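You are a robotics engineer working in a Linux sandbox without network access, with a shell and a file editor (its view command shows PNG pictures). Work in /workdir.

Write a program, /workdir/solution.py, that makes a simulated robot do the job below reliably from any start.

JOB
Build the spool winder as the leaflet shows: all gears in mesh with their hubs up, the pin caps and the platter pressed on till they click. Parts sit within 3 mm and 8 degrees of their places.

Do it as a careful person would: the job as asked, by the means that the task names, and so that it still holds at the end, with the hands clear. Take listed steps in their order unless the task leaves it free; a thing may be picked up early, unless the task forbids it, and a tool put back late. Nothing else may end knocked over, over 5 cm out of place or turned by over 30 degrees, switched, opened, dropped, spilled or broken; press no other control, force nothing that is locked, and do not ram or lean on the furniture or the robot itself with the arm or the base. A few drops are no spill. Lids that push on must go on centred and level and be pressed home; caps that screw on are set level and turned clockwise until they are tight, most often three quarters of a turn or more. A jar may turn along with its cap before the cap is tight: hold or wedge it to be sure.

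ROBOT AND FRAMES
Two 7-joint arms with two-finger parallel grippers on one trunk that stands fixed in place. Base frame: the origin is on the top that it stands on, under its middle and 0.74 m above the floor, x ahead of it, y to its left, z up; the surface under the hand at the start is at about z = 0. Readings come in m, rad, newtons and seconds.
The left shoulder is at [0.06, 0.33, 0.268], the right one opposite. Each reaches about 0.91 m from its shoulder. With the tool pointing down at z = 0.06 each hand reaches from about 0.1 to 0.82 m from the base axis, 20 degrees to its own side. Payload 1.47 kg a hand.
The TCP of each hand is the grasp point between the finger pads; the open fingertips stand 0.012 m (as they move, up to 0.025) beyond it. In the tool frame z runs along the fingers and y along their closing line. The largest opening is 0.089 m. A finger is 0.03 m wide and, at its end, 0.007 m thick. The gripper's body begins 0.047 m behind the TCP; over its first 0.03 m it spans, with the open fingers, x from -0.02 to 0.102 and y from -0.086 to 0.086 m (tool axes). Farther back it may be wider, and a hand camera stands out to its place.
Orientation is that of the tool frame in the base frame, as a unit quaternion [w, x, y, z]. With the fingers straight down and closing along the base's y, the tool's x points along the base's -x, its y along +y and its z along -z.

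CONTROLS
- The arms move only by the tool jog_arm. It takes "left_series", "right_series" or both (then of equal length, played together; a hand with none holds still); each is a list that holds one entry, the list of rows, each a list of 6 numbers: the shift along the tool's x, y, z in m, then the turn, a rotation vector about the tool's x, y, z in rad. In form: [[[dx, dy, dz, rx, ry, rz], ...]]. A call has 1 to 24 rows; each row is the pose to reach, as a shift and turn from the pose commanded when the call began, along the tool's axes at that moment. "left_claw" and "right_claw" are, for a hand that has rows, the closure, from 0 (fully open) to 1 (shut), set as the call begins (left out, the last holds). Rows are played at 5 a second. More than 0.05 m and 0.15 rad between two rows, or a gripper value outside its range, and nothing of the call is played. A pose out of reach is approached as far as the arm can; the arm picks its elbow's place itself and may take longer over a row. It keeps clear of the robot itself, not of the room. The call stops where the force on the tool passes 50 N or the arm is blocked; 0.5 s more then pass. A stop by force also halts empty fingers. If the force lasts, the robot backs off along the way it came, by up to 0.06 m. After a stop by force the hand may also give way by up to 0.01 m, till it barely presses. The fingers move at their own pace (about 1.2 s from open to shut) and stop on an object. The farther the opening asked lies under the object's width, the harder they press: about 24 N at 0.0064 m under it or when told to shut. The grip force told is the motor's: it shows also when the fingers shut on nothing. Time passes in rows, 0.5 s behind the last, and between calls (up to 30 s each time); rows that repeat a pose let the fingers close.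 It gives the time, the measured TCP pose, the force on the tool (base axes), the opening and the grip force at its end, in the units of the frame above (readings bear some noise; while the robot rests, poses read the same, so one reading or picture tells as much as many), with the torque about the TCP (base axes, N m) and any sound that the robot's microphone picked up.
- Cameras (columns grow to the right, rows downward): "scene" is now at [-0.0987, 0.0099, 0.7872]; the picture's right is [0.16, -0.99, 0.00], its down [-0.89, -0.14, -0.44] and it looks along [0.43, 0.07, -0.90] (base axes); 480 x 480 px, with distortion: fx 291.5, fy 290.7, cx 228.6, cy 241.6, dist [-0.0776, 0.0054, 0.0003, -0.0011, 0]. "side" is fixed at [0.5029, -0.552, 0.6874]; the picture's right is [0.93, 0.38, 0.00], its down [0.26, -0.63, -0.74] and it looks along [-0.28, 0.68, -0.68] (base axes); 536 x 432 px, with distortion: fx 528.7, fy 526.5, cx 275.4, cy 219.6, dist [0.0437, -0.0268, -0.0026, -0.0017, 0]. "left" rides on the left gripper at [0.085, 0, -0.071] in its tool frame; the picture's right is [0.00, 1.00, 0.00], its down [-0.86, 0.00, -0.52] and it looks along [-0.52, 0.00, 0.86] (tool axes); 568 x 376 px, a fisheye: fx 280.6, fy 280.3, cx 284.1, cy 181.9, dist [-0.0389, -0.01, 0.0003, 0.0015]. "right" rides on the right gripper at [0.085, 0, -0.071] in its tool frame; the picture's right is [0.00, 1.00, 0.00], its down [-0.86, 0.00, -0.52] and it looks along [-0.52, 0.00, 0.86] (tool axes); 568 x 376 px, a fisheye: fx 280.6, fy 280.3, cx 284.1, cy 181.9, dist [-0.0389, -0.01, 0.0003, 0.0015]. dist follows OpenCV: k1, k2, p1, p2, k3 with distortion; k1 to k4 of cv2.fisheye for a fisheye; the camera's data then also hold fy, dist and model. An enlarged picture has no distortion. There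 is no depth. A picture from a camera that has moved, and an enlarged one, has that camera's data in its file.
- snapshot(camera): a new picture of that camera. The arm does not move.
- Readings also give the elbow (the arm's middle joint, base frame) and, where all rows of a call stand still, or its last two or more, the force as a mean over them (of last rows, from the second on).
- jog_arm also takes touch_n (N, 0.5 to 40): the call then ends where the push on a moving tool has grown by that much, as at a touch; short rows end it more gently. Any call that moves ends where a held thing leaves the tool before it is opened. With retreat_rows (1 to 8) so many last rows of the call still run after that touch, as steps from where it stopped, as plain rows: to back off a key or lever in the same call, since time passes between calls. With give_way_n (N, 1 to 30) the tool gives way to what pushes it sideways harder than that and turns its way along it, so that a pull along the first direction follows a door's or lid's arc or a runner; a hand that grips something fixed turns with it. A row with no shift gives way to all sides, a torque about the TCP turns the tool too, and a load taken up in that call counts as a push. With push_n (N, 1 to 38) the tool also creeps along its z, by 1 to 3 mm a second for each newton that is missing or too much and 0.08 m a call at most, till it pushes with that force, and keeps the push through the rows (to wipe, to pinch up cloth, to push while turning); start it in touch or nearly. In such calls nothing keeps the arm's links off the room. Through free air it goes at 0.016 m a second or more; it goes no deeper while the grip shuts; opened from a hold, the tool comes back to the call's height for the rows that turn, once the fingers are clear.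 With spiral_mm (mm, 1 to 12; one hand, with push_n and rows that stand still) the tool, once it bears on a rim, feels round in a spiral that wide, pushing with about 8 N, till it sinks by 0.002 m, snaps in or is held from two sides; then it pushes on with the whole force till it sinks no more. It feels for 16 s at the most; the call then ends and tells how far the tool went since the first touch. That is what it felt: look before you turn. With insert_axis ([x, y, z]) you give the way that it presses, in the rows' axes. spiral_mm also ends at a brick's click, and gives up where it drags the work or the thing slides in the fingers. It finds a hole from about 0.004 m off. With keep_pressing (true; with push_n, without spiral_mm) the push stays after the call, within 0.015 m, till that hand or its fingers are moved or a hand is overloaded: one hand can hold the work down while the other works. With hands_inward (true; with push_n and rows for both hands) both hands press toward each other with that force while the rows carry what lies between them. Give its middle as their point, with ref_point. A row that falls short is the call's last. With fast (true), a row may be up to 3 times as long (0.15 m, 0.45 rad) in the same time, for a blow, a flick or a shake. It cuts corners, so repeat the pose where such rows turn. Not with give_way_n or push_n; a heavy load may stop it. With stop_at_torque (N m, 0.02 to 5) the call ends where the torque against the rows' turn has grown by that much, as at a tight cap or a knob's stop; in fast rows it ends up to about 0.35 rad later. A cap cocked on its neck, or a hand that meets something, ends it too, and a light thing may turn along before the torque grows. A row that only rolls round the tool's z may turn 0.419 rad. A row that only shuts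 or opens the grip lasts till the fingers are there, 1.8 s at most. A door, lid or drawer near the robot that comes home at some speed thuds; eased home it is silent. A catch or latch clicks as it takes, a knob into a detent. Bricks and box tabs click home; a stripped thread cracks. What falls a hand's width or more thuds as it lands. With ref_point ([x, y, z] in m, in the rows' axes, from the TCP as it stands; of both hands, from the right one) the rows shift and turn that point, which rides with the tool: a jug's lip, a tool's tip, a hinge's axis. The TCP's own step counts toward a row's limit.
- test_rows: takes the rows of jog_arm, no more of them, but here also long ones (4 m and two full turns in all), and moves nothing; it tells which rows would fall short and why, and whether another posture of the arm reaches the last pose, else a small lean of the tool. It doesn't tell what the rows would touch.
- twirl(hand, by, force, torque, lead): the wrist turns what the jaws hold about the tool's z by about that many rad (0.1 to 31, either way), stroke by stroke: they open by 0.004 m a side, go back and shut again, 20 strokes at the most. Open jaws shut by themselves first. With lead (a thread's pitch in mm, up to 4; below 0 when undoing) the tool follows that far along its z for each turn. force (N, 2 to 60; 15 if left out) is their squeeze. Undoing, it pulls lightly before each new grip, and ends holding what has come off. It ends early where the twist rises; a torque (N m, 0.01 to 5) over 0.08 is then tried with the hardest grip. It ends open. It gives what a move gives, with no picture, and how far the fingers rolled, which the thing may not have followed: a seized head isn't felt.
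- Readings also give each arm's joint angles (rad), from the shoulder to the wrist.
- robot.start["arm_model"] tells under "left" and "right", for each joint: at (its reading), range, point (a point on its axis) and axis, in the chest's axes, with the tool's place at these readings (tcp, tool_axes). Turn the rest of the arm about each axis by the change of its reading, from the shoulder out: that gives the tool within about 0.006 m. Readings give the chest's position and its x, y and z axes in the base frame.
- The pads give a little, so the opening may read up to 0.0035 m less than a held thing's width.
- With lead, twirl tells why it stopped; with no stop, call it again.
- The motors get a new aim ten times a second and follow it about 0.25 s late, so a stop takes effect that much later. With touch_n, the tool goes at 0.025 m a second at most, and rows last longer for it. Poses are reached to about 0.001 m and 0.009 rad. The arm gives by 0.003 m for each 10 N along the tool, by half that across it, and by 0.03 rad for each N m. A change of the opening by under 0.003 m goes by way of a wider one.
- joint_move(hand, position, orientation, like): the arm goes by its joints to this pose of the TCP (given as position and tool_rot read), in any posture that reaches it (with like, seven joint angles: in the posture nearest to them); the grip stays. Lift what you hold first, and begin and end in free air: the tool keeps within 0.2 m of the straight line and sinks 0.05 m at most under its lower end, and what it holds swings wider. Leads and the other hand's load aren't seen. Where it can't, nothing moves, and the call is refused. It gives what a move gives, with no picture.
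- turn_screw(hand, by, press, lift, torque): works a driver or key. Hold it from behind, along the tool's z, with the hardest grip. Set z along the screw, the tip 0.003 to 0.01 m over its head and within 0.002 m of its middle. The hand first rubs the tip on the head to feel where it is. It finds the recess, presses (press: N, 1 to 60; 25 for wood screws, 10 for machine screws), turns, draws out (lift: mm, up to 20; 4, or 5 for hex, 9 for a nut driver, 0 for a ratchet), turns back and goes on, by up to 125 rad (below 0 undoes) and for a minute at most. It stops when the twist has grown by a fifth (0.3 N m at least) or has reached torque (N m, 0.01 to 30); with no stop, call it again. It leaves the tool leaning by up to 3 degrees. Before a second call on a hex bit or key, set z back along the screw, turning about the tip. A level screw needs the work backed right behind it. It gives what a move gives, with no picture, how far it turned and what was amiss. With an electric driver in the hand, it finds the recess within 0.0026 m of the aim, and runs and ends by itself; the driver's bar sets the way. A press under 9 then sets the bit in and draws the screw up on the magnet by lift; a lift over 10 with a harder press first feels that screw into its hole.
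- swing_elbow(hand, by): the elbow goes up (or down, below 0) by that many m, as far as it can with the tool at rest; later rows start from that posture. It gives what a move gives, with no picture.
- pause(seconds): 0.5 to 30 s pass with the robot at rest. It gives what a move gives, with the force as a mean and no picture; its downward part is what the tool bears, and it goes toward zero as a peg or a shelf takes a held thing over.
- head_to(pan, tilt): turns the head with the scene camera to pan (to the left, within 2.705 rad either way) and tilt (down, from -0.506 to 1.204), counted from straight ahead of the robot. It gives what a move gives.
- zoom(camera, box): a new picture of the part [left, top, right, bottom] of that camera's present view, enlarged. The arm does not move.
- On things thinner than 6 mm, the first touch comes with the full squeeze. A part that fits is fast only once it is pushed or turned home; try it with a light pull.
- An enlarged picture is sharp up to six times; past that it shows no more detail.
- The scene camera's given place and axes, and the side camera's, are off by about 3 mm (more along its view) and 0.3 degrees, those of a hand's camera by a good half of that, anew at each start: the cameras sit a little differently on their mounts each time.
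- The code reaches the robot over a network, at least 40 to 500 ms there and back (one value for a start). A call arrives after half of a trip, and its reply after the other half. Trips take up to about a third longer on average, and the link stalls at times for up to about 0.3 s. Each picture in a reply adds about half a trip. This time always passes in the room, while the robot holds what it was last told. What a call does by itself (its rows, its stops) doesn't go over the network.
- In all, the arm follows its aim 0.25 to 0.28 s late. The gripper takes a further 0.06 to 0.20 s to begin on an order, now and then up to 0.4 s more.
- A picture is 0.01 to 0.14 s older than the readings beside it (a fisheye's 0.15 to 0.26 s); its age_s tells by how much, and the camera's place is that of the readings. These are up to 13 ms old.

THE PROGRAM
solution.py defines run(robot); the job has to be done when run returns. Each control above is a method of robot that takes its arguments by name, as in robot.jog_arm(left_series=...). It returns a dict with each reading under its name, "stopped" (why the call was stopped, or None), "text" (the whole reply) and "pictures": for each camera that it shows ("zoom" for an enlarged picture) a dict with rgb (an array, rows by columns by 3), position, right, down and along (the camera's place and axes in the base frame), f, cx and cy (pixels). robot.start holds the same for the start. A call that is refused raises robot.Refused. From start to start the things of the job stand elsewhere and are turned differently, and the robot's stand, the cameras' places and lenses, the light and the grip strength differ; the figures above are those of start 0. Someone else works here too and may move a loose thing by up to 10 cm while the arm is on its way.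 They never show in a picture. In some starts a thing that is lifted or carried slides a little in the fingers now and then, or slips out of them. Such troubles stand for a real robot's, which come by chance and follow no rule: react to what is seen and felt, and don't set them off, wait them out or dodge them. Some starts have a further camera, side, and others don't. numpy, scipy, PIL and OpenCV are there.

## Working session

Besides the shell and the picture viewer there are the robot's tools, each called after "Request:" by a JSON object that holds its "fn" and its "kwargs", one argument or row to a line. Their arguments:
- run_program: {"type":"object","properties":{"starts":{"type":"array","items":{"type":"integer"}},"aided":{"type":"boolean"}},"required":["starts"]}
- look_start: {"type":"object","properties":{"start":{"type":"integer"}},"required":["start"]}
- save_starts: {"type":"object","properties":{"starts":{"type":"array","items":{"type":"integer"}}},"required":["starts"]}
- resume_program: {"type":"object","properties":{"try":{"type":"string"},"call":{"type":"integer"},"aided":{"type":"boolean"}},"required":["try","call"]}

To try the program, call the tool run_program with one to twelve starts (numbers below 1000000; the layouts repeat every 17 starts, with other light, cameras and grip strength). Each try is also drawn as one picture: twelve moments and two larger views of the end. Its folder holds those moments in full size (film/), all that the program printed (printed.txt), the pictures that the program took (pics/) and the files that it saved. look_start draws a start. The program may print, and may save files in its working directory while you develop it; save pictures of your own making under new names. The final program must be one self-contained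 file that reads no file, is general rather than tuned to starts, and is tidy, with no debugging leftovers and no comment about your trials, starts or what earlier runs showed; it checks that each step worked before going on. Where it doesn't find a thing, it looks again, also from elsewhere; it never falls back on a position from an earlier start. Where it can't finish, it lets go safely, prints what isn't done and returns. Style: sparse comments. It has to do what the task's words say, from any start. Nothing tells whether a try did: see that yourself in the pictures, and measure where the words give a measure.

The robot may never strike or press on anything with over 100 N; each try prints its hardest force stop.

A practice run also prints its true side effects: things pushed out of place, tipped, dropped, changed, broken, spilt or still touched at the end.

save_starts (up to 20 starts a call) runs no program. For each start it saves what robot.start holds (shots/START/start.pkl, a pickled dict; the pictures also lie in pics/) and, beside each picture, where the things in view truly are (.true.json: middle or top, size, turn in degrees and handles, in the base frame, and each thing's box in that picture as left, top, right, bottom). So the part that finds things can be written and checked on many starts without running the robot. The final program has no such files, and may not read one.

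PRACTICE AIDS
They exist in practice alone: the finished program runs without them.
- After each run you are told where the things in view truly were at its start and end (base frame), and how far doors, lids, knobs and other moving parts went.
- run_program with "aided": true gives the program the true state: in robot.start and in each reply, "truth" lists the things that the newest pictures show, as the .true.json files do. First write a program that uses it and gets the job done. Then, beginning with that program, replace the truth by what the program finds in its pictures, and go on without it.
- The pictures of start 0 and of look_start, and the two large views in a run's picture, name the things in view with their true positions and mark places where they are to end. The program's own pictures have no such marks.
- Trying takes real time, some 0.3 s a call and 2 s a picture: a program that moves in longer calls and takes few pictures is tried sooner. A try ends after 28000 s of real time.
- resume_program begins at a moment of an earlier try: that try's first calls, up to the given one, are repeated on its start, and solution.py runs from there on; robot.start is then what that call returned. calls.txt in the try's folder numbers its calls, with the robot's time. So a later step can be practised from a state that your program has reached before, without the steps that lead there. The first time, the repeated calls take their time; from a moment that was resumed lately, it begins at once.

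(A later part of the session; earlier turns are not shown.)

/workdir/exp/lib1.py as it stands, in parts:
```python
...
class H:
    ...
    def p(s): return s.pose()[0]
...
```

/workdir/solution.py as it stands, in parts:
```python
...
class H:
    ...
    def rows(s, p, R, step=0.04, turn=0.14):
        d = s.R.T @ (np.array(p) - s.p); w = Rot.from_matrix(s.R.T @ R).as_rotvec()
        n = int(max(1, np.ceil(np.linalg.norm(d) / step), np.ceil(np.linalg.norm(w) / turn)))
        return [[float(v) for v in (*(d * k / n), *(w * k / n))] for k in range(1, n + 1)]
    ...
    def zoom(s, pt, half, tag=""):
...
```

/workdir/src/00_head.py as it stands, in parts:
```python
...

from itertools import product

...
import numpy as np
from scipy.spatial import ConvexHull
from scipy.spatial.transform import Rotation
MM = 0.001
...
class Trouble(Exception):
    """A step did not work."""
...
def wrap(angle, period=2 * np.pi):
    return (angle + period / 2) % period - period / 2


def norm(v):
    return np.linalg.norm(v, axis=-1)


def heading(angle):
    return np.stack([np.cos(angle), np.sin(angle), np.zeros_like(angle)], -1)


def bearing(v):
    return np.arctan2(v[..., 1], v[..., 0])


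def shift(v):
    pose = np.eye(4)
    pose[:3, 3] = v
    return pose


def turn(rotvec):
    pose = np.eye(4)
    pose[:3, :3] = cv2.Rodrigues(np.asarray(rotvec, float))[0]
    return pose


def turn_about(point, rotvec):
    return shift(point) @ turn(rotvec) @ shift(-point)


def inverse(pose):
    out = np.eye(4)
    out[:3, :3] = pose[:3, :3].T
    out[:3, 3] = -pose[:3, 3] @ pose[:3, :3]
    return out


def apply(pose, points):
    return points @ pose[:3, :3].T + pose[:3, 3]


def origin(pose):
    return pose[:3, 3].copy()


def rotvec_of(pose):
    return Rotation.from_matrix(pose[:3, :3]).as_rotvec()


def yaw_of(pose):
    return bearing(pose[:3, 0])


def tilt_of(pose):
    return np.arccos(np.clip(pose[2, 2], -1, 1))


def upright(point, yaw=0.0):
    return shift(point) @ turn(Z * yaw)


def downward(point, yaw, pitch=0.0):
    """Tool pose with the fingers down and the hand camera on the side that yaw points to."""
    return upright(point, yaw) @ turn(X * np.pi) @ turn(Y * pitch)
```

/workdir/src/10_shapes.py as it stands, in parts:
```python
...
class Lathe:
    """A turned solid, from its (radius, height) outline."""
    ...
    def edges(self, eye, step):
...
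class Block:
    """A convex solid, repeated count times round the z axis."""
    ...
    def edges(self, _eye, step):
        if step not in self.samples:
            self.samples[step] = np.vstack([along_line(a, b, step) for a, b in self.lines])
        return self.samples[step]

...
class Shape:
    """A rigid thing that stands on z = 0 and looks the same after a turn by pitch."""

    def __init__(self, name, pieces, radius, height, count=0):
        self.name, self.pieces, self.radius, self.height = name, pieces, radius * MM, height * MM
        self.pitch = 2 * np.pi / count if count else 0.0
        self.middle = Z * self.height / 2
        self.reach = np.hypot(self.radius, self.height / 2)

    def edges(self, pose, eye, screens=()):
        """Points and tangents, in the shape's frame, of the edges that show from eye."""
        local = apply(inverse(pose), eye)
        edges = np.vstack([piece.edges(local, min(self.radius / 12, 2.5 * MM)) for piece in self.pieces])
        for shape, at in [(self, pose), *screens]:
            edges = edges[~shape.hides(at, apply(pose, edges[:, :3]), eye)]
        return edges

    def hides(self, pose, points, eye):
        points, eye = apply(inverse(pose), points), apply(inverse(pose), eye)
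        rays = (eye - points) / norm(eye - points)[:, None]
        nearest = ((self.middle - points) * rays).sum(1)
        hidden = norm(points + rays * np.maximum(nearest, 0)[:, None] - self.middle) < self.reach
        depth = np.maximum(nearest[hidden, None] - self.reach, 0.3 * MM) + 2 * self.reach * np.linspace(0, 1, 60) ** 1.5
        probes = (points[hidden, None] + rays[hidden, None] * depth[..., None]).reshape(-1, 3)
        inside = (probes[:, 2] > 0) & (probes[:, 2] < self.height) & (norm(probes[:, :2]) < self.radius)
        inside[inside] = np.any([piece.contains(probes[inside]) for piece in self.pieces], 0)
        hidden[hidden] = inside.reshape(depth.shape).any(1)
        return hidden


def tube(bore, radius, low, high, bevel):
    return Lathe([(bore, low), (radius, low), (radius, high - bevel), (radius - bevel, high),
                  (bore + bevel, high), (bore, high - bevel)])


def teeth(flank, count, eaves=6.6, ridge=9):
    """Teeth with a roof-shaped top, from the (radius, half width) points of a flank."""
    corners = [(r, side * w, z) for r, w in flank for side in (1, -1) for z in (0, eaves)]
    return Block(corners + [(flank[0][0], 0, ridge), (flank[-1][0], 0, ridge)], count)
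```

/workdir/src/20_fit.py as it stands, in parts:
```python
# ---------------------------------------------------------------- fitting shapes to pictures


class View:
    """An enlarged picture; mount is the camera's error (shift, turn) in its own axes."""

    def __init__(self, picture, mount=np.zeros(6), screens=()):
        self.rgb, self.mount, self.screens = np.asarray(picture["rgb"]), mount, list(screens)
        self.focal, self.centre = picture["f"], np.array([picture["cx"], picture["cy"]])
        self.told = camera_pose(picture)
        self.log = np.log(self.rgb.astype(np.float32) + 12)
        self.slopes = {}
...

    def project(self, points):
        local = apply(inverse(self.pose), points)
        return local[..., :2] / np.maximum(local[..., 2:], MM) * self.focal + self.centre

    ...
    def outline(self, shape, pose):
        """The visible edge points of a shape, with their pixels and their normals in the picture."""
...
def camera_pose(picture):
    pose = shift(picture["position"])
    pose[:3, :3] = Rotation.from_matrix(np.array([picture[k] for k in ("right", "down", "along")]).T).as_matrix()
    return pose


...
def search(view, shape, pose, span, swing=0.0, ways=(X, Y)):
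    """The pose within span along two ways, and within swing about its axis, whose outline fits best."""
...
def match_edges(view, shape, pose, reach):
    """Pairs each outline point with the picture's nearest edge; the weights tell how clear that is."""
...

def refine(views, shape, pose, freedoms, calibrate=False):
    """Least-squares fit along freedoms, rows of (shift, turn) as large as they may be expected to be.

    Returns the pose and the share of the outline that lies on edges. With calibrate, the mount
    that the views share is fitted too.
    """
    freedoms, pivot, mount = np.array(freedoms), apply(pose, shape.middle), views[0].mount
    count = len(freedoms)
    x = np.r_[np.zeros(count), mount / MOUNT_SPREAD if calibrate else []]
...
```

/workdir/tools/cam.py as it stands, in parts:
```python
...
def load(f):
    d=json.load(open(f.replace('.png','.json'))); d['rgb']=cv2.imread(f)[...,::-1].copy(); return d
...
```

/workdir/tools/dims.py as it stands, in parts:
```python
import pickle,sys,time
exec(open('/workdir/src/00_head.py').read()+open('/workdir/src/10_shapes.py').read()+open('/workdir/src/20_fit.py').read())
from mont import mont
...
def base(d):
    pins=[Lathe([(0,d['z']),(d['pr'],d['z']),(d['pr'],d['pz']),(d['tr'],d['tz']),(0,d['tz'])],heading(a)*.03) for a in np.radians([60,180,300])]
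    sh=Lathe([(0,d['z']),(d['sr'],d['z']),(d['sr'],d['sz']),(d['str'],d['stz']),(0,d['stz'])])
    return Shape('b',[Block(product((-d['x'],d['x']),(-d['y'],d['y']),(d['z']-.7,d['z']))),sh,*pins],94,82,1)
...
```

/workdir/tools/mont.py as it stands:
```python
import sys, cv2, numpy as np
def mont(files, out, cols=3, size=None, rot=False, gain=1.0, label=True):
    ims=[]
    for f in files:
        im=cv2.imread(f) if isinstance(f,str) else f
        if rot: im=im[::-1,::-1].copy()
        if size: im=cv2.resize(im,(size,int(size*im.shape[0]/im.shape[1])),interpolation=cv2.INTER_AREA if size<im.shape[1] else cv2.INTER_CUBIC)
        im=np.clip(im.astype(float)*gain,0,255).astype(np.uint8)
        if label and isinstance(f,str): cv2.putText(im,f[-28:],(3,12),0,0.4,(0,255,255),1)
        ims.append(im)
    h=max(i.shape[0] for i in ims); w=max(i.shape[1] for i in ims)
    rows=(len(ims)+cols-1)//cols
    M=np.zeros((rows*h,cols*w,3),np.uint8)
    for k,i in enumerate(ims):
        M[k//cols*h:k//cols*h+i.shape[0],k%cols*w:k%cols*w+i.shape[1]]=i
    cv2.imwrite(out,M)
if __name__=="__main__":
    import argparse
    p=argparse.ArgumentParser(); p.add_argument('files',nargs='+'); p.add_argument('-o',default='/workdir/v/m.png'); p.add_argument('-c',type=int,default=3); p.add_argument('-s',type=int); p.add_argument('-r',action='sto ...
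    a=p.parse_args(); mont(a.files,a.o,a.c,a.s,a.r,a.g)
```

```bash
cd /workdir; python3 - <<'E'
import re
s=open('src/10_shapes.py').read()
s=s.replace('''    """A rigid thing that stands on z = 0 and looks the same after a turn by pitch."""

    def __init__(self, name, pieces, radius, height, count=0):
        self.name, self.pieces, self.radius, self.height = name, pieces, radius * MM, height * MM
        self.pitch''','''    """A rigid thing that stands on z = 0 and looks the same after a turn by pitch.

    bulk lists the (radius, height) of cylinders that enclose it. hold tells how it is gripped: the
    width between the pads, the height of the fingertips and their distance from its axis.
    """

    def __init__(self, name, pieces, bulk, hold, count=0):
        self.name, self.pieces, self.bulk = name, pieces, np.array(bulk) * MM
        self.radius, self.height = self.bulk.max(0)
        self.grip_width, self.grip_height, self.grip_offset = np.array(hold) * MM
        self.pitch''')
s=s[:s.index('def teeth(')]
s+='''def teeth(flank, count, eaves, ridge):
    """Teeth with a roof-shaped top, from the (radius, half width) points of a flank."""
    corners = [(r, side * w, z) for r, w in flank for side in (1, -1) for z in (0, eaves)]
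    return Block(corners + [(flank[0][0], 0, ridge), (flank[-1][0], 0, ridge)], count)


def gear(name, bore, hub):
    body = Lathe([(hub, 0), (11.6, 0), (11.6, 8.3), (10.9, 9), (hub, 9)])
    pieces = [tube(bore, hub, 9, 19, 0.7), body, teeth([(10.5, 1), (14.8, 1.4), (17.25, 0.45)], 12, 7.3, 9.1)]
    return Shape(name, pieces, [(17.5, 9), (hub, 19)], (2 * hub, 11, 0), 12)


DECK, DECK_HALF, PIN_TOP = 52 * MM, 66 * MM, 81 * MM
PINS = heading(np.radians([60, 180, 300])) * 30 * MM

BASE = Shape("base", [Block(product((-66, 66), (-66, 66), (51.6, 52.3))),
                      Lathe([(0, 52), (2.5, 52), (2.5, 70.6), (1.5, 72), (0, 72)]),
                      *[Lathe([(0, 52), (4, 52), (4, 79), (2.7, 81), (0, 81)], pin) for pin in PINS]],
             [(94, 52), (34, 81)], (8, 60, 30), 1)
SUN = gear("sun gear", 2.85, 8)
PLANET = gear("planet gear", 6.35, 10.5)
BUSH = Shape("bush", [tube(4.4, 5.9, 0, 20, 0.4)], [(6, 20)], (12, 8, 0))
CAP = Shape("pin cap", [Lathe([(0, 0), (9, 0), (9, 8.75), (9, 10.75), (8, 12), (0, 12)])], [(9, 12)], (18, 3, 0))
RING = Shape("ring gear", [tube(47.9, 53.6, 0, 34, 0.7), teeth([(43.15, 1.2), (48.2, 2.15)], 36, 8.2, 10.75)],
             [(54, 34)], (8, 20, 49.5), 36)
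PLATTER = Shape("platter", [Lathe([(43.75, 6.5), (61, 6.5), (61, 9), (43.75, 9)]),
                            Lathe([(0, 9), (25, 9), (25, 40), (20.7, 48), (0, 48)]),
                            Block(product((20, 45), (-5, 5), (6.5, 9)), 6)],
                [(61, 9), (25, 48)], (50, 18, 0), 6)


'''
open('src/10_shapes.py','w').write(s)

s=open('src/20_fit.py').read()
a=s.index('class View'); b=s.index('    def project')
s=s[:a]+'''CONTRAST = 0.1


class View:
    """An enlarged picture; screens are the (shape, pose) of things that may hide others in it."""

    def __init__(self, picture, pose, screens=()):
        self.rgb, self.pose, self.screens = np.asarray(picture["rgb"]), pose, list(screens)
        self.focal, self.centre = picture["f"], np.array([picture["cx"], picture["cy"]])
        self.log = np.log(self.rgb.astype(np.float32) + 12)
        self.slopes = {}

'''+s[b:]
s=s.replace("pictures\n\n\nCONTRAST","pictures\n\nCONTRAST")
a=s.index('def refine')
s=s[:a]+'''def refine(view, shape, pose, spread):
    """Least-squares fit; spread tells how far the pose may be off along and about x, y and z.

    Returns the pose and the share of the outline that lies on edges.
    """
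    pivot, x = apply(pose, shape.middle), np.zeros(6)

    def posed(x):
        move = x * spread
        return shift(move[:3]) @ turn_about(pivot, move[3:]) @ pose

    def misses(x):
        return ((view.project(apply(posed(x), points)) - pixels) * normals).sum(1)

    for reach in (4, 3, 2, 2):
        points, pixels, normals, clear = match_edges(view, shape, posed(x), reach)
        for _ in range(3):
            miss = misses(x)
            slopes = np.array([misses(x + 0.01 * unit) - miss for unit in np.eye(6)]) / 0.01
            weighted = slopes * clear / (1 + (3 * miss / reach) ** 2) / 10
            x = x - np.linalg.solve(weighted @ slopes.T + np.eye(6), weighted @ miss + x)
    return posed(x), (clear * np.exp(-0.5 * (misses(x) / 1.2) ** 2)).sum() / max(len(clear), 20)


def leeway(shape, across=3 * MM, height=0.0, tilt=0.0):
    return np.array([across, across, height, tilt, tilt, 0.1 if shape.pitch else 0])


def locate(view, shape, pose, span, swing=None, height=0.3 * MM):
    """Finds a resting thing near a pose; returns its pose and the quality of the fit."""
    pose = search(view, shape, pose, span, shape.pitch / 2 if swing is None else swing)
    return refine(view, shape, pose, leeway(shape, height=height))


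'''
open('src/20_fit.py','w').write(s)
E
cat > src/30_kin.py <<'E'
# ---------------------------------------------------------------- the arms' build

UPPER_ARM, FOREARM, HAND = np.array([[0.0525, 0, 0.293], [-0.0775, 0, 0.3425], [-0.076, 0, 0.2468]])
LOWEST = np.array([-3.054, -2.025, -3.054, -0.052, -3.054, -1.658, -3.054])
HIGHEST = np.array([3.054, 2.059, 3.054, 3.159, 3.054, 3.107, 3.054])
CAMERA = np.array([0.085, 0, -0.071])
WIDEST = 0.089


def fingertip(opening):
    """How far the fingertips stand beyond the TCP."""
    return np.interp(opening, [0, 0.02, 0.05, 0.07, WIDEST], [0.0235, 0.0235, 0.021, 0.0175, 0.012])


def postures(shoulder, pose):
    """Joint angles that reach a tool pose, a row for each way to swing the wrist round; nan if there are none."""
    swing, branch = np.array(list(product(np.radians(np.arange(-160, 161, 20)), (1, -1)))).T
    q7 = wrap(bearing(origin(pose) - shoulder) - bearing(pose[:3, 1]) - np.pi / 2 + swing)
    wrist = Rotation.from_matrix(pose[:3, :3]) * Rotation.from_rotvec(np.outer(np.pi - q7, Z))
    span = origin(pose) - wrist.apply(HAND) - shoulder
    cos4 = (norm(span) ** 2 - norm(UPPER_ARM) ** 2 - norm(FOREARM) ** 2) / (2 * norm(UPPER_ARM) * norm(FOREARM))
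    q4 = np.arccos(np.clip(cos4, -1, 1)) + np.arctan2(*UPPER_ARM[::2]) - np.arctan2(*FOREARM[::2])
    in_forearm = Rotation.from_rotvec(np.outer(-q4, Y)).apply(UPPER_ARM) + FOREARM
    in_wrist = wrist.inv().apply(span)
    cos6 = in_forearm[:, 2] / norm(in_wrist[:, ::2])
    q6 = wrap(np.arctan2(-in_wrist[:, 0], in_wrist[:, 2]) + branch * np.arccos(np.clip(cos6, -1, 1)))
    q5 = wrap(bearing(in_forearm) - bearing(Rotation.from_rotvec(np.outer(q6, Y)).apply(in_wrist)))
    upper = (wrist * Rotation.from_euler("YZY", -np.c_[q6, q5, q4])).as_matrix()
    lean = np.where(upper[:, 2, :1] > 0, -1, 1)
    q2 = lean[:, 0] * np.arccos(np.clip(upper[:, 2, 2], -1, 1))
    q = np.c_[bearing(lean * upper[:, :, 2]), q2, -bearing(-lean * upper[:, 2]), q4, q5, q6, q7]
    q[(abs(cos4) > 1) | (abs(cos6) > 1) | (q < LOWEST + 0.06).any(1) | (q > HIGHEST - 0.06).any(1)] = np.nan
    return q


def hand_balls(opening):
    """Balls (x, y, z, radius) that cover the hand, in the tool's frame."""
    y, tip = opening / 2 / MM, fingertip(opening) / MM
    half = [(x, y + 4, tip - z, 4.5) for x in (-11, 0, 11) for z in (4, 14, 25, 36)]
    half += [(0, y + 7.5, tip - z, 8) for z in (15, 27, 39)]
    half += [(0, y + 22, tip - 55, 16), (0, 43 + 0.62 * y, -58, 16), (0, 22, -84, 36), (0, 18, -130, 42),
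             (89, 10, -83, 24), (50, 10, -115, 22), (-32, 10, -101, 28)]
    return np.vstack([half, np.multiply(half, [1, -1, 1, 1])]) * MM


def arm_balls(shoulder, q, hand):
    """Centres (posture, ball, xyz) and radii of balls that cover an arm; the first three are its upper arm."""
    upper = Rotation.from_euler("ZYZ", q[:, :3])
    fore = upper * Rotation.from_euler("Y", q[:, 3:4])
    wrist = fore * Rotation.from_euler("ZY", q[:, 4:6])
    tool = wrist * Rotation.from_euler("Z", q[:, 6:] - np.pi)
    links = [(upper, UPPER_ARM, MM * np.array([(0, 0, 100, 70), (20, 0, 200, 70), (52, 0, 293, 90)])),
             (fore, FOREARM, MM * np.array([(-70, 0, 90, 65), (-77, 0, 180, 55), (-77, 0, 260, 60), (-77, 0, 342, 70)])),
             (wrist, HAND, MM * np.array([(-76, 0, -10, 55), (-76, 0, 60, 52)])),
             (tool, np.zeros(3), hand)]
    joint, centres = np.tile(shoulder, (len(q), 1)), []
    for frame, length, balls in links:
        centres.append(joint[:, None] + balls[:, :3] @ frame.inv().as_matrix())
        joint = joint + frame.apply(length)
    return np.concatenate(centres, 1), np.concatenate([balls[:, 3] for _, _, balls in links])


def strain(q):
    """How awkward postures are: near a joint's limit, stretched out or with the elbow swung aside."""
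    limits = np.exp(-np.minimum(q - LOWEST, HIGHEST - q) / 0.15).sum(-1)
    return 3 * limits + 4 * np.exp(-(q[:, 3] - 0.4) / 0.2) + 0.8 * q[:, 4] ** 2 + (np.sin(q[:, 1]) * q[:, 2]) ** 2


# ---------------------------------------------------------------- obstacles, as distances from points


def outside(excess):
    return norm(np.maximum(excess, 0)) + np.minimum(excess.max(-1), 0)


def post(foot, radius, height):
    return lambda p: outside(np.stack([norm(p[..., :2] - foot[:2]) - radius, p[..., 2] - foot[2] - height], -1))


def box(pose, low, high):
    def distance(p):
        local = apply(inverse(pose), p)
        return outside(np.maximum(low - local, local - high))
    return distance


def cluster(centres, radii):
    return lambda p: (cdist(p.reshape(-1, 3), centres) - radii).min(1).reshape(p.shape[:-1])


MAST = [post(np.zeros(3), 0.05, 0.06), post(np.zeros(3), 0.03, 1.0),
        box(np.eye(4), (-0.03, -0.035, 0.08), (0.085, 0.035, 0.11)),
        box(np.eye(4), (-0.2, -0.07, 0.7), (0.05, 0.07, 1.0))]


E
sed -i 's/from scipy.spatial import ConvexHull/from scipy.spatial import ConvexHull\nfrom scipy.spatial.distance import cdist/' src/00_head.py
python3 tools/mont.py shots/1/pics/000_side.png shots/6/pics/000_side.png shots/7/pics/000_side.png shots/13/pics/000_side.png shots/14/pics/000_side.png shots/8/pics/000_side.png -c 3 -s 640 -g 1.2
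```

```text
(no output)
```

View /workdir/v/m.png

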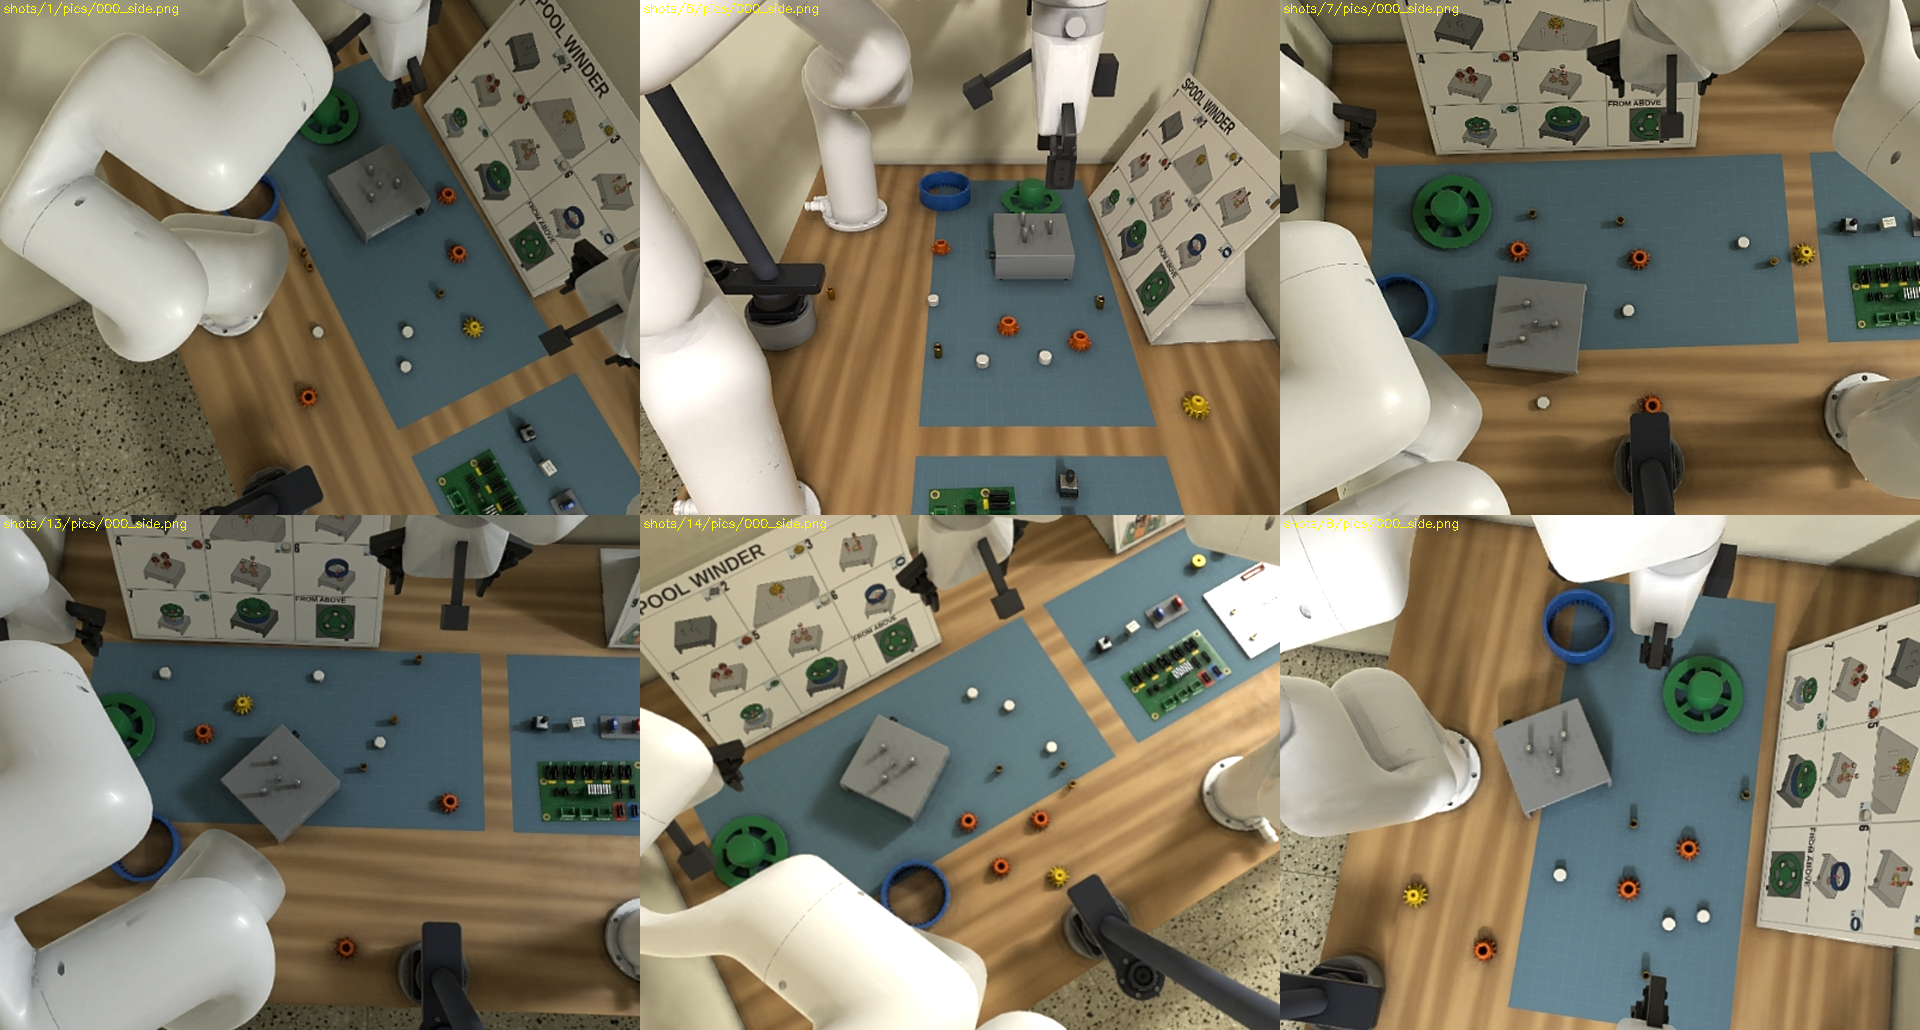

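```bash
cd /workdir; mkdir -p dev; python3 - <<'E'
s=open('src/30_kin.py').read()
a=s.index('MAST =')
s=s[:a]+'''MAST = [post(np.zeros(3), 0.05, 0.08), box(np.eye(4), (-0.1, -0.03, 0.08), (0.085, 0.03, 0.11)),
        box(np.eye(4), (-0.2, -0.025, 0.1), (0.02, 0.025, 0.7)), box(np.eye(4), (-0.25, -0.08, 0.7), (0, 0.08, 1))]
TABLE = box(np.eye(4), (-1, -2, -1), (2, 2, 0))


'''
open('src/30_kin.py','w').write(s)
E
cat > src/40_arm.py <<'E'
# ---------------------------------------------------------------- cameras and arms


class Camera:
    def __init__(self, robot, name):
        self.robot, self.name, self.lens = robot, name, robot.start["pictures"][name]
        self.pose = camera_pose(self.lens)

    def frame(self, point, radius):
        """The box of the camera's picture that holds a ball, or None if its middle is out of view."""
        local = apply(inverse(self.pose), point)
        angle = np.arctan2(norm(local[:2]), local[2])
        spread = angle if self.lens.get("model") == "fisheye" else np.tan(angle)
        spread *= 1 + self.lens.get("dist", [0])[0] * spread**2
        middle = self.lens["f"] * spread * heading(bearing(local))[:2] + (self.lens["cx"], self.lens["cy"])
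        half = self.lens["f"] * radius / (norm(local) if self.lens.get("model") == "fisheye" else local[2])
        size = np.shape(self.lens["rgb"])[1::-1]
        if angle > 1.1 or (middle < 0).any() or (middle > size).any():
            return None
        return [int(v) for v in (*np.maximum(middle - half, 0), *np.minimum(middle + half, size))]

    def look(self, point, radius, screens=()):
        frame = self.frame(point, radius)
        if frame is None:
            raise Trouble(f"the {self.name} camera does not see the place")
        picture = self.robot.zoom(camera=self.name, box=frame)["pictures"]["zoom"]
        pose = camera_pose(picture)
        pose[:3, 3] = origin(self.pose)
        return View(picture, pose, screens)


class Arm:
    """One arm; load is the part that it holds and grasp that part's pose in the tool's frame."""

    def __init__(self, robot, side):
        self.robot, self.side, self.camera = robot, side, Camera(robot, side)
        self.shoulder = np.array([0.06, 0.33 if side == "left" else -0.33, 0.268])
        self.senses = np.array([-1, 1, -1, 1, -1, 1, -1]) if side == "left" else np.ones(7)
        self.load = self.grasp = None
        self.height_error = 0.0
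        self.read(robot.start)

    def read(self, reply):
        self.pose = shift(reply[f"{self.side}_position"])
        self.pose[:3, :3] = Rotation.from_quat(np.roll(reply[f"{self.side}_tool_rot"], -1)).as_matrix()
        self.joints = self.senses * reply[f"{self.side}_joint angles"]
        self.opening = reply[f"{self.side}_gripper_width"]
        self.stopped, self.text = reply["stopped"], reply["text"]
        self.camera.pose = shift(-Z * self.height_error) @ self.pose @ CAMERA

    def swing(self, joints):
        goal = tool_pose(self.shoulder, joints)
        quaternion = np.roll(Rotation.from_matrix(goal[:3, :3]).as_quat(), 1)
        try:
            self.read(self.robot.joint_move(hand=self.side, position=origin(goal).tolist(),
                                            orientation=quaternion.tolist(), like=(self.senses * joints).tolist()))
        except self.robot.Refused as refusal:
            raise Trouble(f"the {self.side} arm could not move: {refusal}") from None
        self.expect(goal)

    def jog(self, goal=None, step=0.03, rest=0, opening=None, **options):
        """Goes straight to a pose, then stands still for some rows."""
        way = np.eye(4) if goal is None else inverse(self.pose) @ goal
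        row = np.r_[origin(way), rotvec_of(way)]
        count = int(np.clip(np.ceil(max(norm(row[:3]) / step, norm(row[3:]) / 0.1)), 1, 24 - rest))
        options[f"{self.side}_series"] = [[(row * min(1, (k + 1) / count)).tolist() for k in range(count + rest)]]
        if opening is not None:
            options[f"{self.side}_claw"] = float(np.clip(1 - opening / WIDEST, 0, 1))
        try:
            self.read(self.robot.jog_arm(**options))
        except self.robot.Refused as refusal:
            raise Trouble(f"the {self.side} arm could not move: {refusal}") from None

    def move(self, goal, **options):
        self.jog(goal, **options)
        if not self.stopped and not self.is_at(goal):
            self.jog(goal, **options)
        self.expect(goal)

    def is_at(self, goal):
        miss = inverse(goal) @ self.pose
        return norm(origin(miss)) < 4 * MM and norm(rotvec_of(miss)) < 0.04

    def expect(self, goal):
        if not self.is_at(goal):
            raise Trouble(f"the {self.side} hand did not get to its place: {self.stopped or 'out of reach'}")

    def fingers(self):
        """Shape and pose of the fingers, for what they hide."""
        half = self.opening / 2 / MM
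        pads = Block(product((half + 0.5, half + 10), (-15, 15), (0, 45)), 2)
        pose = self.pose @ shift(Z * fingertip(self.opening)) @ turn(X * np.pi) @ turn(Z * np.pi / 2)
        return Shape("fingers", [pads], [(half + 18, 45)], (0, 0, 0)), pose


E
python3 - <<'E'
s=open('/workdir/src/30_kin.py').read()
s=s.replace("CAMERA = np.array([0.085, 0, -0.071])","CAMERA = shift([0.085, 0, -0.071]) @ turn(-Y * 0.5436) @ turn(Z * np.pi / 2)")
a=s.index('def arm_balls'); b=s.index('def strain')
s=s[:a]+'''def links(shoulder, q):
    """Poses (posture, 4, 4) of the upper arm, the forearm, the wrist and the tool."""
    upper = Rotation.from_euler("ZYZ", q[:, :3])
    fore = upper * Rotation.from_euler("Y", q[:, 3:4])
    wrist = fore * Rotation.from_euler("ZY", q[:, 4:6])
    tool = wrist * Rotation.from_euler("Z", q[:, 6:] - np.pi)
    poses = np.tile(shift(shoulder), (4, len(q), 1, 1))
    poses[..., :3, :3] = [frame.as_matrix() for frame in (upper, fore, wrist, tool)]
    poses[1:, :, :3, 3] += np.cumsum([upper.apply(UPPER_ARM), fore.apply(FOREARM), wrist.apply(HAND)], 0)
    return poses


def tool_pose(shoulder, joints):
    return links(shoulder, joints[None])[3, 0]


def arm_balls(shoulder, q, hand):
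    """Centres (posture, ball, xyz) and radii of balls that cover an arm, from the shoulder out."""
    balls = [*LINK_BALLS, hand]
    centres = [link[:, None, :3, 3] + b[:, :3] @ link[:, :3, :3].swapaxes(1, 2) for link, b in zip(links(shoulder, q), balls)]
    return np.concatenate(centres, 1), np.vstack(balls)[:, 3]


'''+s[b:]
s=s.replace("WIDEST = 0.089\n",'''WIDEST = 0.089
LINK_BALLS = [MM * np.array([(0, 0, 100, 70), (20, 0, 200, 70), (52, 0, 293, 95)]),
              MM * np.array([(-70, 0, 90, 65), (-77, 0, 180, 55), (-77, 0, 260, 60), (-77, 0, 342, 70)]),
              MM * np.array([(-76, 0, -10, 55), (-76, 0, 60, 52)])]
''')
open('/workdir/src/30_kin.py','w').write(s)
E
cat > build.sh <<'E'
#!/bin/sh
# ./build.sh [dev files...]
cd /workdir; cat src/*.py > solution.py
for f in "$@"; do cat dev/$f.py >> solution.py; done
python3 -m py_compile solution.py
E
chmod +x build.sh; ./build.sh; python3 - <<'E'
import sys,time,pickle; sys.path.insert(0,'/workdir')
from solution import *
np.set_printoptions(precision=3,suppress=True,linewidth=170)
S=np.array([.06,.33,.268])
for p,y,pi in (([.35,.1,.05],1.,0),([.226,.372,.1],.3,0),([.3,.33,.55],0,.55)):
    P=downward(p,y,pi); t=time.time(); q=postures(S,P); t=time.time()-t; ok=np.isfinite(q[:,0])
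    print(t,ok.sum(),max(abs(tool_pose(S,v)-P).max() for v in q[ok])); print(np.c_[q[ok],strain(q[ok])][np.argsort(strain(q[ok]))][:5]); print((P@CAMERA)[:3].T)
class R: start=pickle.load(open('/workdir/shots/0/start.pkl','rb'))
for s in('left','right'):
    a=Arm(R,s); print(abs(a.camera.pose-camera_pose(R.start['pictures'][s])).max(), abs(tool_pose(a.shoulder,a.joints)-a.pose).max())
E
```

```text
0.0008974075317382812 11 1.1607792627187993e-15
[[-0.671  0.029  0.     2.609  0.     0.504 -1.671  0.077]
 [ 0.794  0.251 -1.407  2.589  0.477  0.563 -2.02   0.374]
 [-2.135  0.251  1.407  2.589 -0.477  0.563 -1.321  0.377]
 [-2.221  0.651  1.486  2.533 -0.971  0.821 -0.972  1.624]
 [ 0.88   0.651 -1.486  2.533  0.971  0.821 -2.369  1.644]]
[[ 0.841 -0.54   0.   ]
 [-0.462 -0.72   0.517]
 [-0.279 -0.435 -0.856]
 [ 0.396  0.172  0.121]]
0.0004227161407470703 8 4.783064082059008e-16
[[-1.387 -1.089  1.088  2.889 -2.151 -1.218  1.693  5.298]
 [ 1.882 -1.089 -1.088  2.889  2.151 -1.218 -1.798  5.3  ]
 [-1.13  -0.708  0.975  2.825 -2.397 -0.918  2.042  5.383]
 [ 1.626 -0.708 -0.975  2.825  2.397 -0.918 -2.147  5.387]
 [-0.832 -0.475  0.81   2.775 -2.646 -0.77   2.391  6.212]]
[[ 0.296 -0.955  0.   ]
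 [-0.818 -0.253  0.517]
 [-0.494 -0.153 -0.856]
 [ 0.307  0.397  0.171]]
0.00036025047302246094 9 5.945488392781657e-16
[[-0.    -0.957  0.     1.994  0.     1.554  0.     0.005]
 [ 0.55  -0.982 -0.122  1.978 -0.334  1.627  0.349  0.105]
 [-0.55  -0.982  0.122  1.978  0.334  1.627 -0.349  0.105]
 [ 1.139 -1.056 -0.192  1.934 -0.658  1.856  0.698  0.382]
 [-1.139 -1.056  0.192  1.934  0.658  1.856 -0.698  0.382]]
[[ 0.    -1.     0.   ]
 [-1.    -0.    -0.006]
 [ 0.006 -0.    -1.   ]
 [ 0.335  0.33   0.655]]
0.0008999999999999564 0.0011391277416882791
0.0016289307713029835 0.0013203121766085313
```

```bash
cd /workdir; cat > src/50_bench.py <<'E'
# ---------------------------------------------------------------- what stands where, and ways round it

HOVER = 0.17


class Part:
    def __init__(self, shape, pose):
        self.shape, self.pose = shape, pose

    def obstacles(self):
        if self.shape is BASE:
            deck = box(self.pose, (-DECK_HALF, -DECK_HALF, 0), (DECK_HALF, DECK_HALF, DECK))
            plug = box(self.pose, (0, -0.05, 0), (DECK_HALF + 10 * MM, 0.05, 0.04))
            return [deck, plug] + [post(pin, 4 * MM, PIN_TOP) for pin in apply(self.pose, PINS)]
        if tilt_of(self.pose) > 0.2:
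            return [cluster([apply(self.pose, self.shape.middle)], self.shape.reach)]
        return [post(origin(self.pose), radius, height) for radius, height in self.shape.bulk]


Stance = namedtuple("Stance", "cost arm goal joints")


class Bench:
    """The arms and the things on the table. The poses of fitted parts are kept in the base's frame."""

    def __init__(self, robot):
        self.arms = [Arm(robot, "left"), Arm(robot, "right")]
        self.room, self.base, self.loose, self.fitted = [], None, [], []
        self.random = np.random.default_rng(0)

    def things(self):
        built = [Part(part.shape, self.base.pose @ part.pose) for part in self.fitted]
        return self.loose + built + ([self.base] if self.base else [])

    def gaps(self, arm, q, hand, ignore=None):
        """The room (obstacle, posture) left round an arm, in units of a comfortable distance."""
        other = self.arms[arm is self.arms[0]]
        other_centres, other_radii = arm_balls(other.shoulder, other.joints[None], hand_balls(WIDEST))
        obstacles = [TABLE, *MAST, *self.room, post(other.shoulder * (1, 1, 0), 0.075, 0.35),
                     cluster(other_centres[0, other_radii > 0.01], other_radii[other_radii > 0.01])]
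        obstacles += [o for thing in self.things() if thing is not ignore for o in thing.obstacles()]
        centres, radii = arm_balls(arm.shoulder, q, hand)
        own_foot = post(arm.shoulder * (1, 1, 0), 0.075, 0.35)(centres)
        own_foot[:, :4] = 1
        distances = np.array([own_foot] + [obstacle(centres) for obstacle in obstacles])
        return ((distances - radii) / (3 * MM + radii / 4)).min(-1)

    def stance(self, arm, goals, opening, ignore=None, whim=0.0):
        """The easiest of some tool poses to come down to, with the joint angles from which to do so."""
        options = []
        for goal in goals:
            low, high = postures(arm.shoulder, goal), postures(arm.shoulder, above(goal))
            options += [(goal, a, b) for a, b in zip(low, high) if abs(a - b)[3:].max() < 1]
        if not options:
            return Stance(np.inf, arm, None, None)
        goals, low, high = map(np.array, zip(*options))
        cost = strain(low) + strain(high) + 0.1 * norm(high - arm.joints) + whim * self.random.random(len(goals))
        for q in (low, high):
            gaps = self.gaps(arm, q, hand_balls(opening), ignore)
            cost += np.where(gaps > 0, 6 * np.exp(-abs(gaps)), np.inf).sum(0)
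        return Stance(cost.min(), arm, goals[cost.argmin()], high[cost.argmin()])

    def routes(self, arm, goal):
        """Yields lists of postures that lead clear of everything to a goal."""
        hand = hand_balls(arm.opening)
        if arm.load:
            shape = arm.load.shape
            rim = heading(np.arange(12) * np.pi / 6) * max(shape.radius - 0.01, 0) + Z * 0.01
            hand = np.vstack([hand, np.c_[apply(arm.grasp, rim), np.full(12, 0.012)]])
        needed = np.minimum(self.gaps(arm, np.array([arm.joints, goal]), hand).min(1) - 0.1, 1)

        def clear(a, b):
            path = np.linspace(a, b, 3 + int(abs(a - b).max() / 0.06))
            return (self.gaps(arm, path, hand).min(1) > needed).all()

        if clear(arm.joints, goal):
            yield [goal]
        for spread in np.linspace(0, 1, 150):
            blend = self.random.dirichlet([1, 1, 1]) @ [arm.joints, goal, PARKED]
            via = np.clip(blend + self.random.normal(0, spread, 7), LOWEST + 0.2, HIGHEST - 0.2)
            if clear(arm.joints, via) and clear(via, goal):
                yield [via, goal]

    def travel(self, arm, goal):
        for route in islice(self.routes(arm, goal), 5):
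            with suppress(Trouble):
                for joints in route:
                    arm.swing(joints)
                return
        raise Trouble(f"no way was found for the {arm.side} arm")

    def park(self, arm):
        if abs(arm.joints - PARKED).max() > 0.1:
            self.travel(arm, PARKED)

    def approach(self, stance):
        self.park(self.arms[stance.arm is self.arms[0]])
        self.travel(stance.arm, stance.joints)

    def look(self, arm, point, radius):
        screens = [(thing.shape, thing.pose) for thing in self.things()] + [arm.fingers()]
        if arm.load:
            screens.append((arm.load.shape, arm.pose @ arm.grasp))
        return arm.camera.look(point, radius, screens)


def above(goal):
    return goal @ shift(-Z * (HOVER - goal[2, 3]))


E
sed -i 's/^from itertools import product/from collections import namedtuple\nfrom contextlib import suppress\nfrom itertools import islice, product/' src/00_head.py
sed -i 's/^WIDEST = 0.089/PARKED = np.array([0, -0.95, 0, 2.0, 0, 1.55, 0])\nWIDEST = 0.089/' src/30_kin.py
cat > dev/log.py <<'E'

# ======== dev logging
import pickle, re, time, traceback
np.set_printoptions(precision=2, suppress=True, linewidth=200)
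LOGF = None; VIEWS = []; NOW = [0]; CALLS = [0]
def note(*a):
    global LOGF
    if LOGF is None: LOGF = open("log.txt", "w")
    print("%4d %5.0f" % (CALLS[0], NOW[0]), *a, file=LOGF, flush=True)
def ps(p): return "(%.1f %.1f %.1f y%.1f t%.1f)" % (*(origin(p) * 1e3), np.degrees(yaw_of(p)), np.degrees(tilt_of(p)))
class Spy:
    def __init__(s, robot): s._r = robot; s.start = robot.start; s.Refused = robot.Refused; s.truth = robot.start.get("truth")
    def __getattr__(s, name):
        def call(**kw):
            CALLS[0] += 1
            try: r = getattr(s._r, name)(**kw)
            except s._r.Refused as e: note(name, "REFUSED", e, np.array(kw.get("like", 0))); raise
            if "truth" in r: s.truth = r["truth"]
            NOW[0] = r.get("time_s", NOW[0])
            side = kw.get("hand") or ("left" if "left_series" in kw else "right")
            if side + "_position" in r:
                rows = kw.get(side + "_series", [[[]]])[0]
                extra = {k: v for k, v in r.items() if not k.startswith(("left_", "right_", "chest", "head")) and k not in ("text", "truth", "pictures", "stopped", "time_s")}
                extra.update({k: v for k, v in r.items() if k.startswith(side) and k.split("_", 1)[-1] not in ("position", "tool_rot", "contact_force", "ft_torque", "gripper_width", "finger_force", "joint angles", "elbow")})
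                note("  ", name[:5], side[0], len(rows), np.array(rows[-1][:3]) * 1e3, {k: round(v, 2) for k, v in kw.items() if isinstance(v, (int, float))} or "", "->", np.array(r[side + "_position"]) * 1e3, "F", r[side + "_contact_force"], "w", r[side + "_gripper_width"], r[side + "_finger_force"], "q", np.array(r[side + "_joint angles"]).round(1), r["stopped"] or "", extra or "")
                s.last = r
            return r
        return call
_refine = refine
def refine(view, shape, pose, spread):
    out, q = _refine(view, shape, pose, spread)
    if not hasattr(view, "marks"): view.marks = []; view.call = CALLS[0]; VIEWS.append(view)
    view.marks.append((shape.name, out, q, view.outline(shape, out)[1], view.pose))
    for v in VIEWS[:-12]: v.slopes.clear()
    if view.call and len(view.marks) < 12 and not QUIET[0]: note("   fit", shape.name, ps(out), "q%.2f" % q)
    return out, q
QUIET = [False]
def dump():
    pickle.dump([dict(call=v.call, png=cv2.imencode(".png", v.rgb[..., ::-1])[1] if SAVE_PNG else cv2.imencode(".jpg", v.rgb[..., ::-1], [1, 95])[1], pose=v.pose, f=v.focal, cx=v.centre[0], cy=v.centre[1], marks=v.marks, screens=[(s.name, s.radius, p) for s, p in v.screens]) for v in VIEWS], open("views.pkl", "wb"))
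SAVE_PNG = False
_run = globals().get("run")
def run(robot):
    try: (globals().get("main") or _run)(Spy(robot))
    except Exception: traceback.print_exc(); note(traceback.format_exc())
    finally: dump(); print("calls", CALLS[0], "time", NOW[0], "cpu %.0f" % time.process_time())
E
cat > dev/phys.py <<'E'

NAMES = {"winder base": BASE, "sun gear": SUN, "bronze bush": BUSH, "planet gear": PLANET, "pin cap": CAP, "ring gear": RING, "spool platter": PLATTER}
def seed(bench, robot):
    for t in robot.start["truth"]:
        if t["name"] in NAMES:
            sh = NAMES[t["name"]]; p = upright([*t["centre"][:2], 0], np.radians(t["yaw"] - 90))
            if sh is BASE: bench.base = Part(sh, p @ shift(-X * .0045))
            elif t["centre"][2] < .04: bench.loose.append(Part(sh, p))
    for t in robot.start["truth"]:
        if t["name"] in NAMES and t["foot_top_z"][0] > .045:
            bench.fitted.append(Part(NAMES[t["name"]], inverse(bench.base.pose) @ upright([*t["centre"][:2], t["foot_top_z"][0]])))
    bench.room = [box(np.eye(4), (-1, .55, 0), (2, 2, 2)), box(shift([.55, .16, 0]) @ turn(Y * .6), (0, -.22, 0), (.2, .22, .33))]
def tell(robot, name):
    for t in robot.truth or []:
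        if NAMES.get(t["name"]) and t["centre"][2] > .04 and (name is None or NAMES[t["name"]] in (name, BASE)): note("   TRUE", t["name"], t["centre"], t["yaw"], t["tilt"], t["foot_top_z"])
def grips(part):
    sh = part.shape
    return [downward(origin(part.pose) + Z * (sh.grip_height + fingertip(sh.grip_width)), yaw) @ shift(Y * side * sh.grip_offset) for yaw in np.radians(np.arange(0, 360, 15)) for side in ((1, -1) if sh.grip_offset else (1,))]
def in_hand(bench, arm):
    sh = arm.load.shape
    view = bench.look(arm, apply(arm.pose @ arm.grasp, sh.middle), sh.reach + .008)
    tool = arm.pose
    view.pose = inverse(tool) @ view.pose; view.screens = [(s, inverse(tool) @ p) for s, p in view.screens]
    note("  prior", ps(arm.grasp))
    g = search(view, sh, arm.grasp, .003, sh.pitch / 4, (X, Y))
    g1, q = refine(view, sh, g, leeway(sh, .002, .002, .05))
    g, q = refine(view, sh, g, leeway(sh, .002, .0002, .005))
    arm.grasp = g1 if sh.radius > .03 else g
def see_base(bench, arm, span=.006):
    view = bench.look(arm, apply(bench.base.pose, Z * DECK), .1 + span)
    p, q = locate(view, BASE, bench.base.pose, span, .04, .002)
    if q < .3:
        view = bench.look(arm, apply(bench.base.pose, Z * DECK), .2); p, q = locate(view, BASE, bench.base.pose, .1, .3, .002)
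    bench.base.pose = p
    return view
def main(robot):
    bench = Bench(robot); seed(bench, robot)
    seats = [(SUN, Z * DECK)] + [(BUSH, p + Z * DECK) for p in PINS] + [(PLANET, p + Z * DECK) for p in PINS] + [(CAP, p + Z * .072) for p in PINS] + [(RING, Z * DECK), (PLATTER, Z * .080)]
    for sh, seat in seats[len(bench.fitted):]:
        part = next(p for p in bench.loose if p.shape is sh); note("=====", sh.name)
        opening = sh.grip_width + .012
        st = min((bench.stance(a, grips(part), opening, part) for a in bench.arms), key=lambda s: s.cost); arm = st.arm
        note("stance", st.cost, ps(st.goal), st.joints)
        bench.approach(st)
        view = bench.look(arm, apply(part.pose, sh.middle), sh.reach + .02)
        part.pose, q = locate(view, sh, part.pose, .008)
        if q < .3:
            view = bench.look(arm, apply(part.pose, sh.middle), sh.reach + .11); part.pose, q = locate(view, sh, part.pose, .1)
        part.pose[2, 3] = 0
        goal = min(grips(part), key=lambda g: abs(g - st.goal).sum())
        arm.move(shift(Z * (sh.height - sh.grip_height + .006)) @ goal, opening=opening, step=.02)
        arm.move(goal, step=.004, touch_n=5)
        arm.jog(opening=0)
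        arm.load, arm.grasp = part, inverse(arm.pose) @ part.pose; bench.loose.remove(part)
        arm.move(above(goal))
        in_hand(bench, arm)
        def goals():
            yaw = 0
            if sh in (PLANET, RING):
                yaw = np.radians(15) - yaw_of(bench.fitted[0].pose)
            if sh is RING:
                yaw = np.radians(5) + np.angle(sum(np.exp(12j * yaw_of(p.pose)) for p in bench.fitted if p.shape is PLANET)) / 36
            return [bench.base.pose @ upright(seat, yaw + a) @ inverse(arm.grasp) for a in np.arange(0, 6.28, sh.pitch if sh.pitch and sh is not SUN else np.pi / 12)]
        st = bench.stance(arm, goals(), sh.grip_width + .005); note("stance", st.cost, ps(st.goal), st.joints)
        bench.approach(st)
        def aim(): return min(goals(), key=lambda g: abs(g - arm.pose).sum())
        entry = {SUN: .072, RING: .084, PLATTER: .086}.get(sh, .081) - seat[2]
        for gap in (.014, .006):
            view = see_base(bench, arm)
            for p in bench.fitted:
                if p.shape in (SUN, PLANET) and sh in (PLANET, RING):
                    f, q = locate(view, p.shape, bench.base.pose @ p.pose, .0005)
                    if q > .25: p.pose = upright(origin(p.pose), yaw_of(inverse(bench.base.pose) @ f))
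            in_hand(bench, arm)
            arm.move(shift(Z * (entry + gap)) @ aim(), step=.008, rest=1); note("  miss", ps(inverse(aim()) @ arm.pose))
        arm.move(shift(Z * (entry + .003)) @ aim(), step=.002); note("  miss", ps(inverse(aim()) @ arm.pose))
        arm.jog(shift(-Z * .004) @ aim(), step=.002, touch_n=4); note("  short", ps(inverse(aim()) @ arm.pose))
        if sh in (CAP, PLATTER):
            for f in (10, 20, 30, 38):
                arm.jog(rest=7, push_n=f); note("  short", ps(inverse(aim()) @ arm.pose))
                if "click" in arm.text: note(arm.text[:300]); break
        elif arm.pose[2, 3] - aim()[2, 3] > .0025:
            arm.jog(rest=7, push_n=10, spiral_mm=3); note("  short", ps(inverse(aim()) @ arm.pose), arm.text[:300])
        in_hand(bench, arm); tell(robot, sh)
        part.pose = upright(seat, yaw_of(inverse(bench.base.pose) @ arm.pose @ arm.grasp)); bench.fitted.append(part); arm.load = None
        arm.jog(opening=sh.grip_width + .005)
        arm.move(above(arm.pose), step=.015, rest=1)
        view = see_base(bench, arm); tell(robot, sh)
        f, q = refine(view, sh, bench.base.pose @ part.pose, leeway(sh, .0002, .003)); note("  seated", ps(inverse(bench.base.pose) @ f))
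    robot.snapshot(camera="scene"); tell(robot, None)
E
./build.sh log phys
```

```text
(no output)
```

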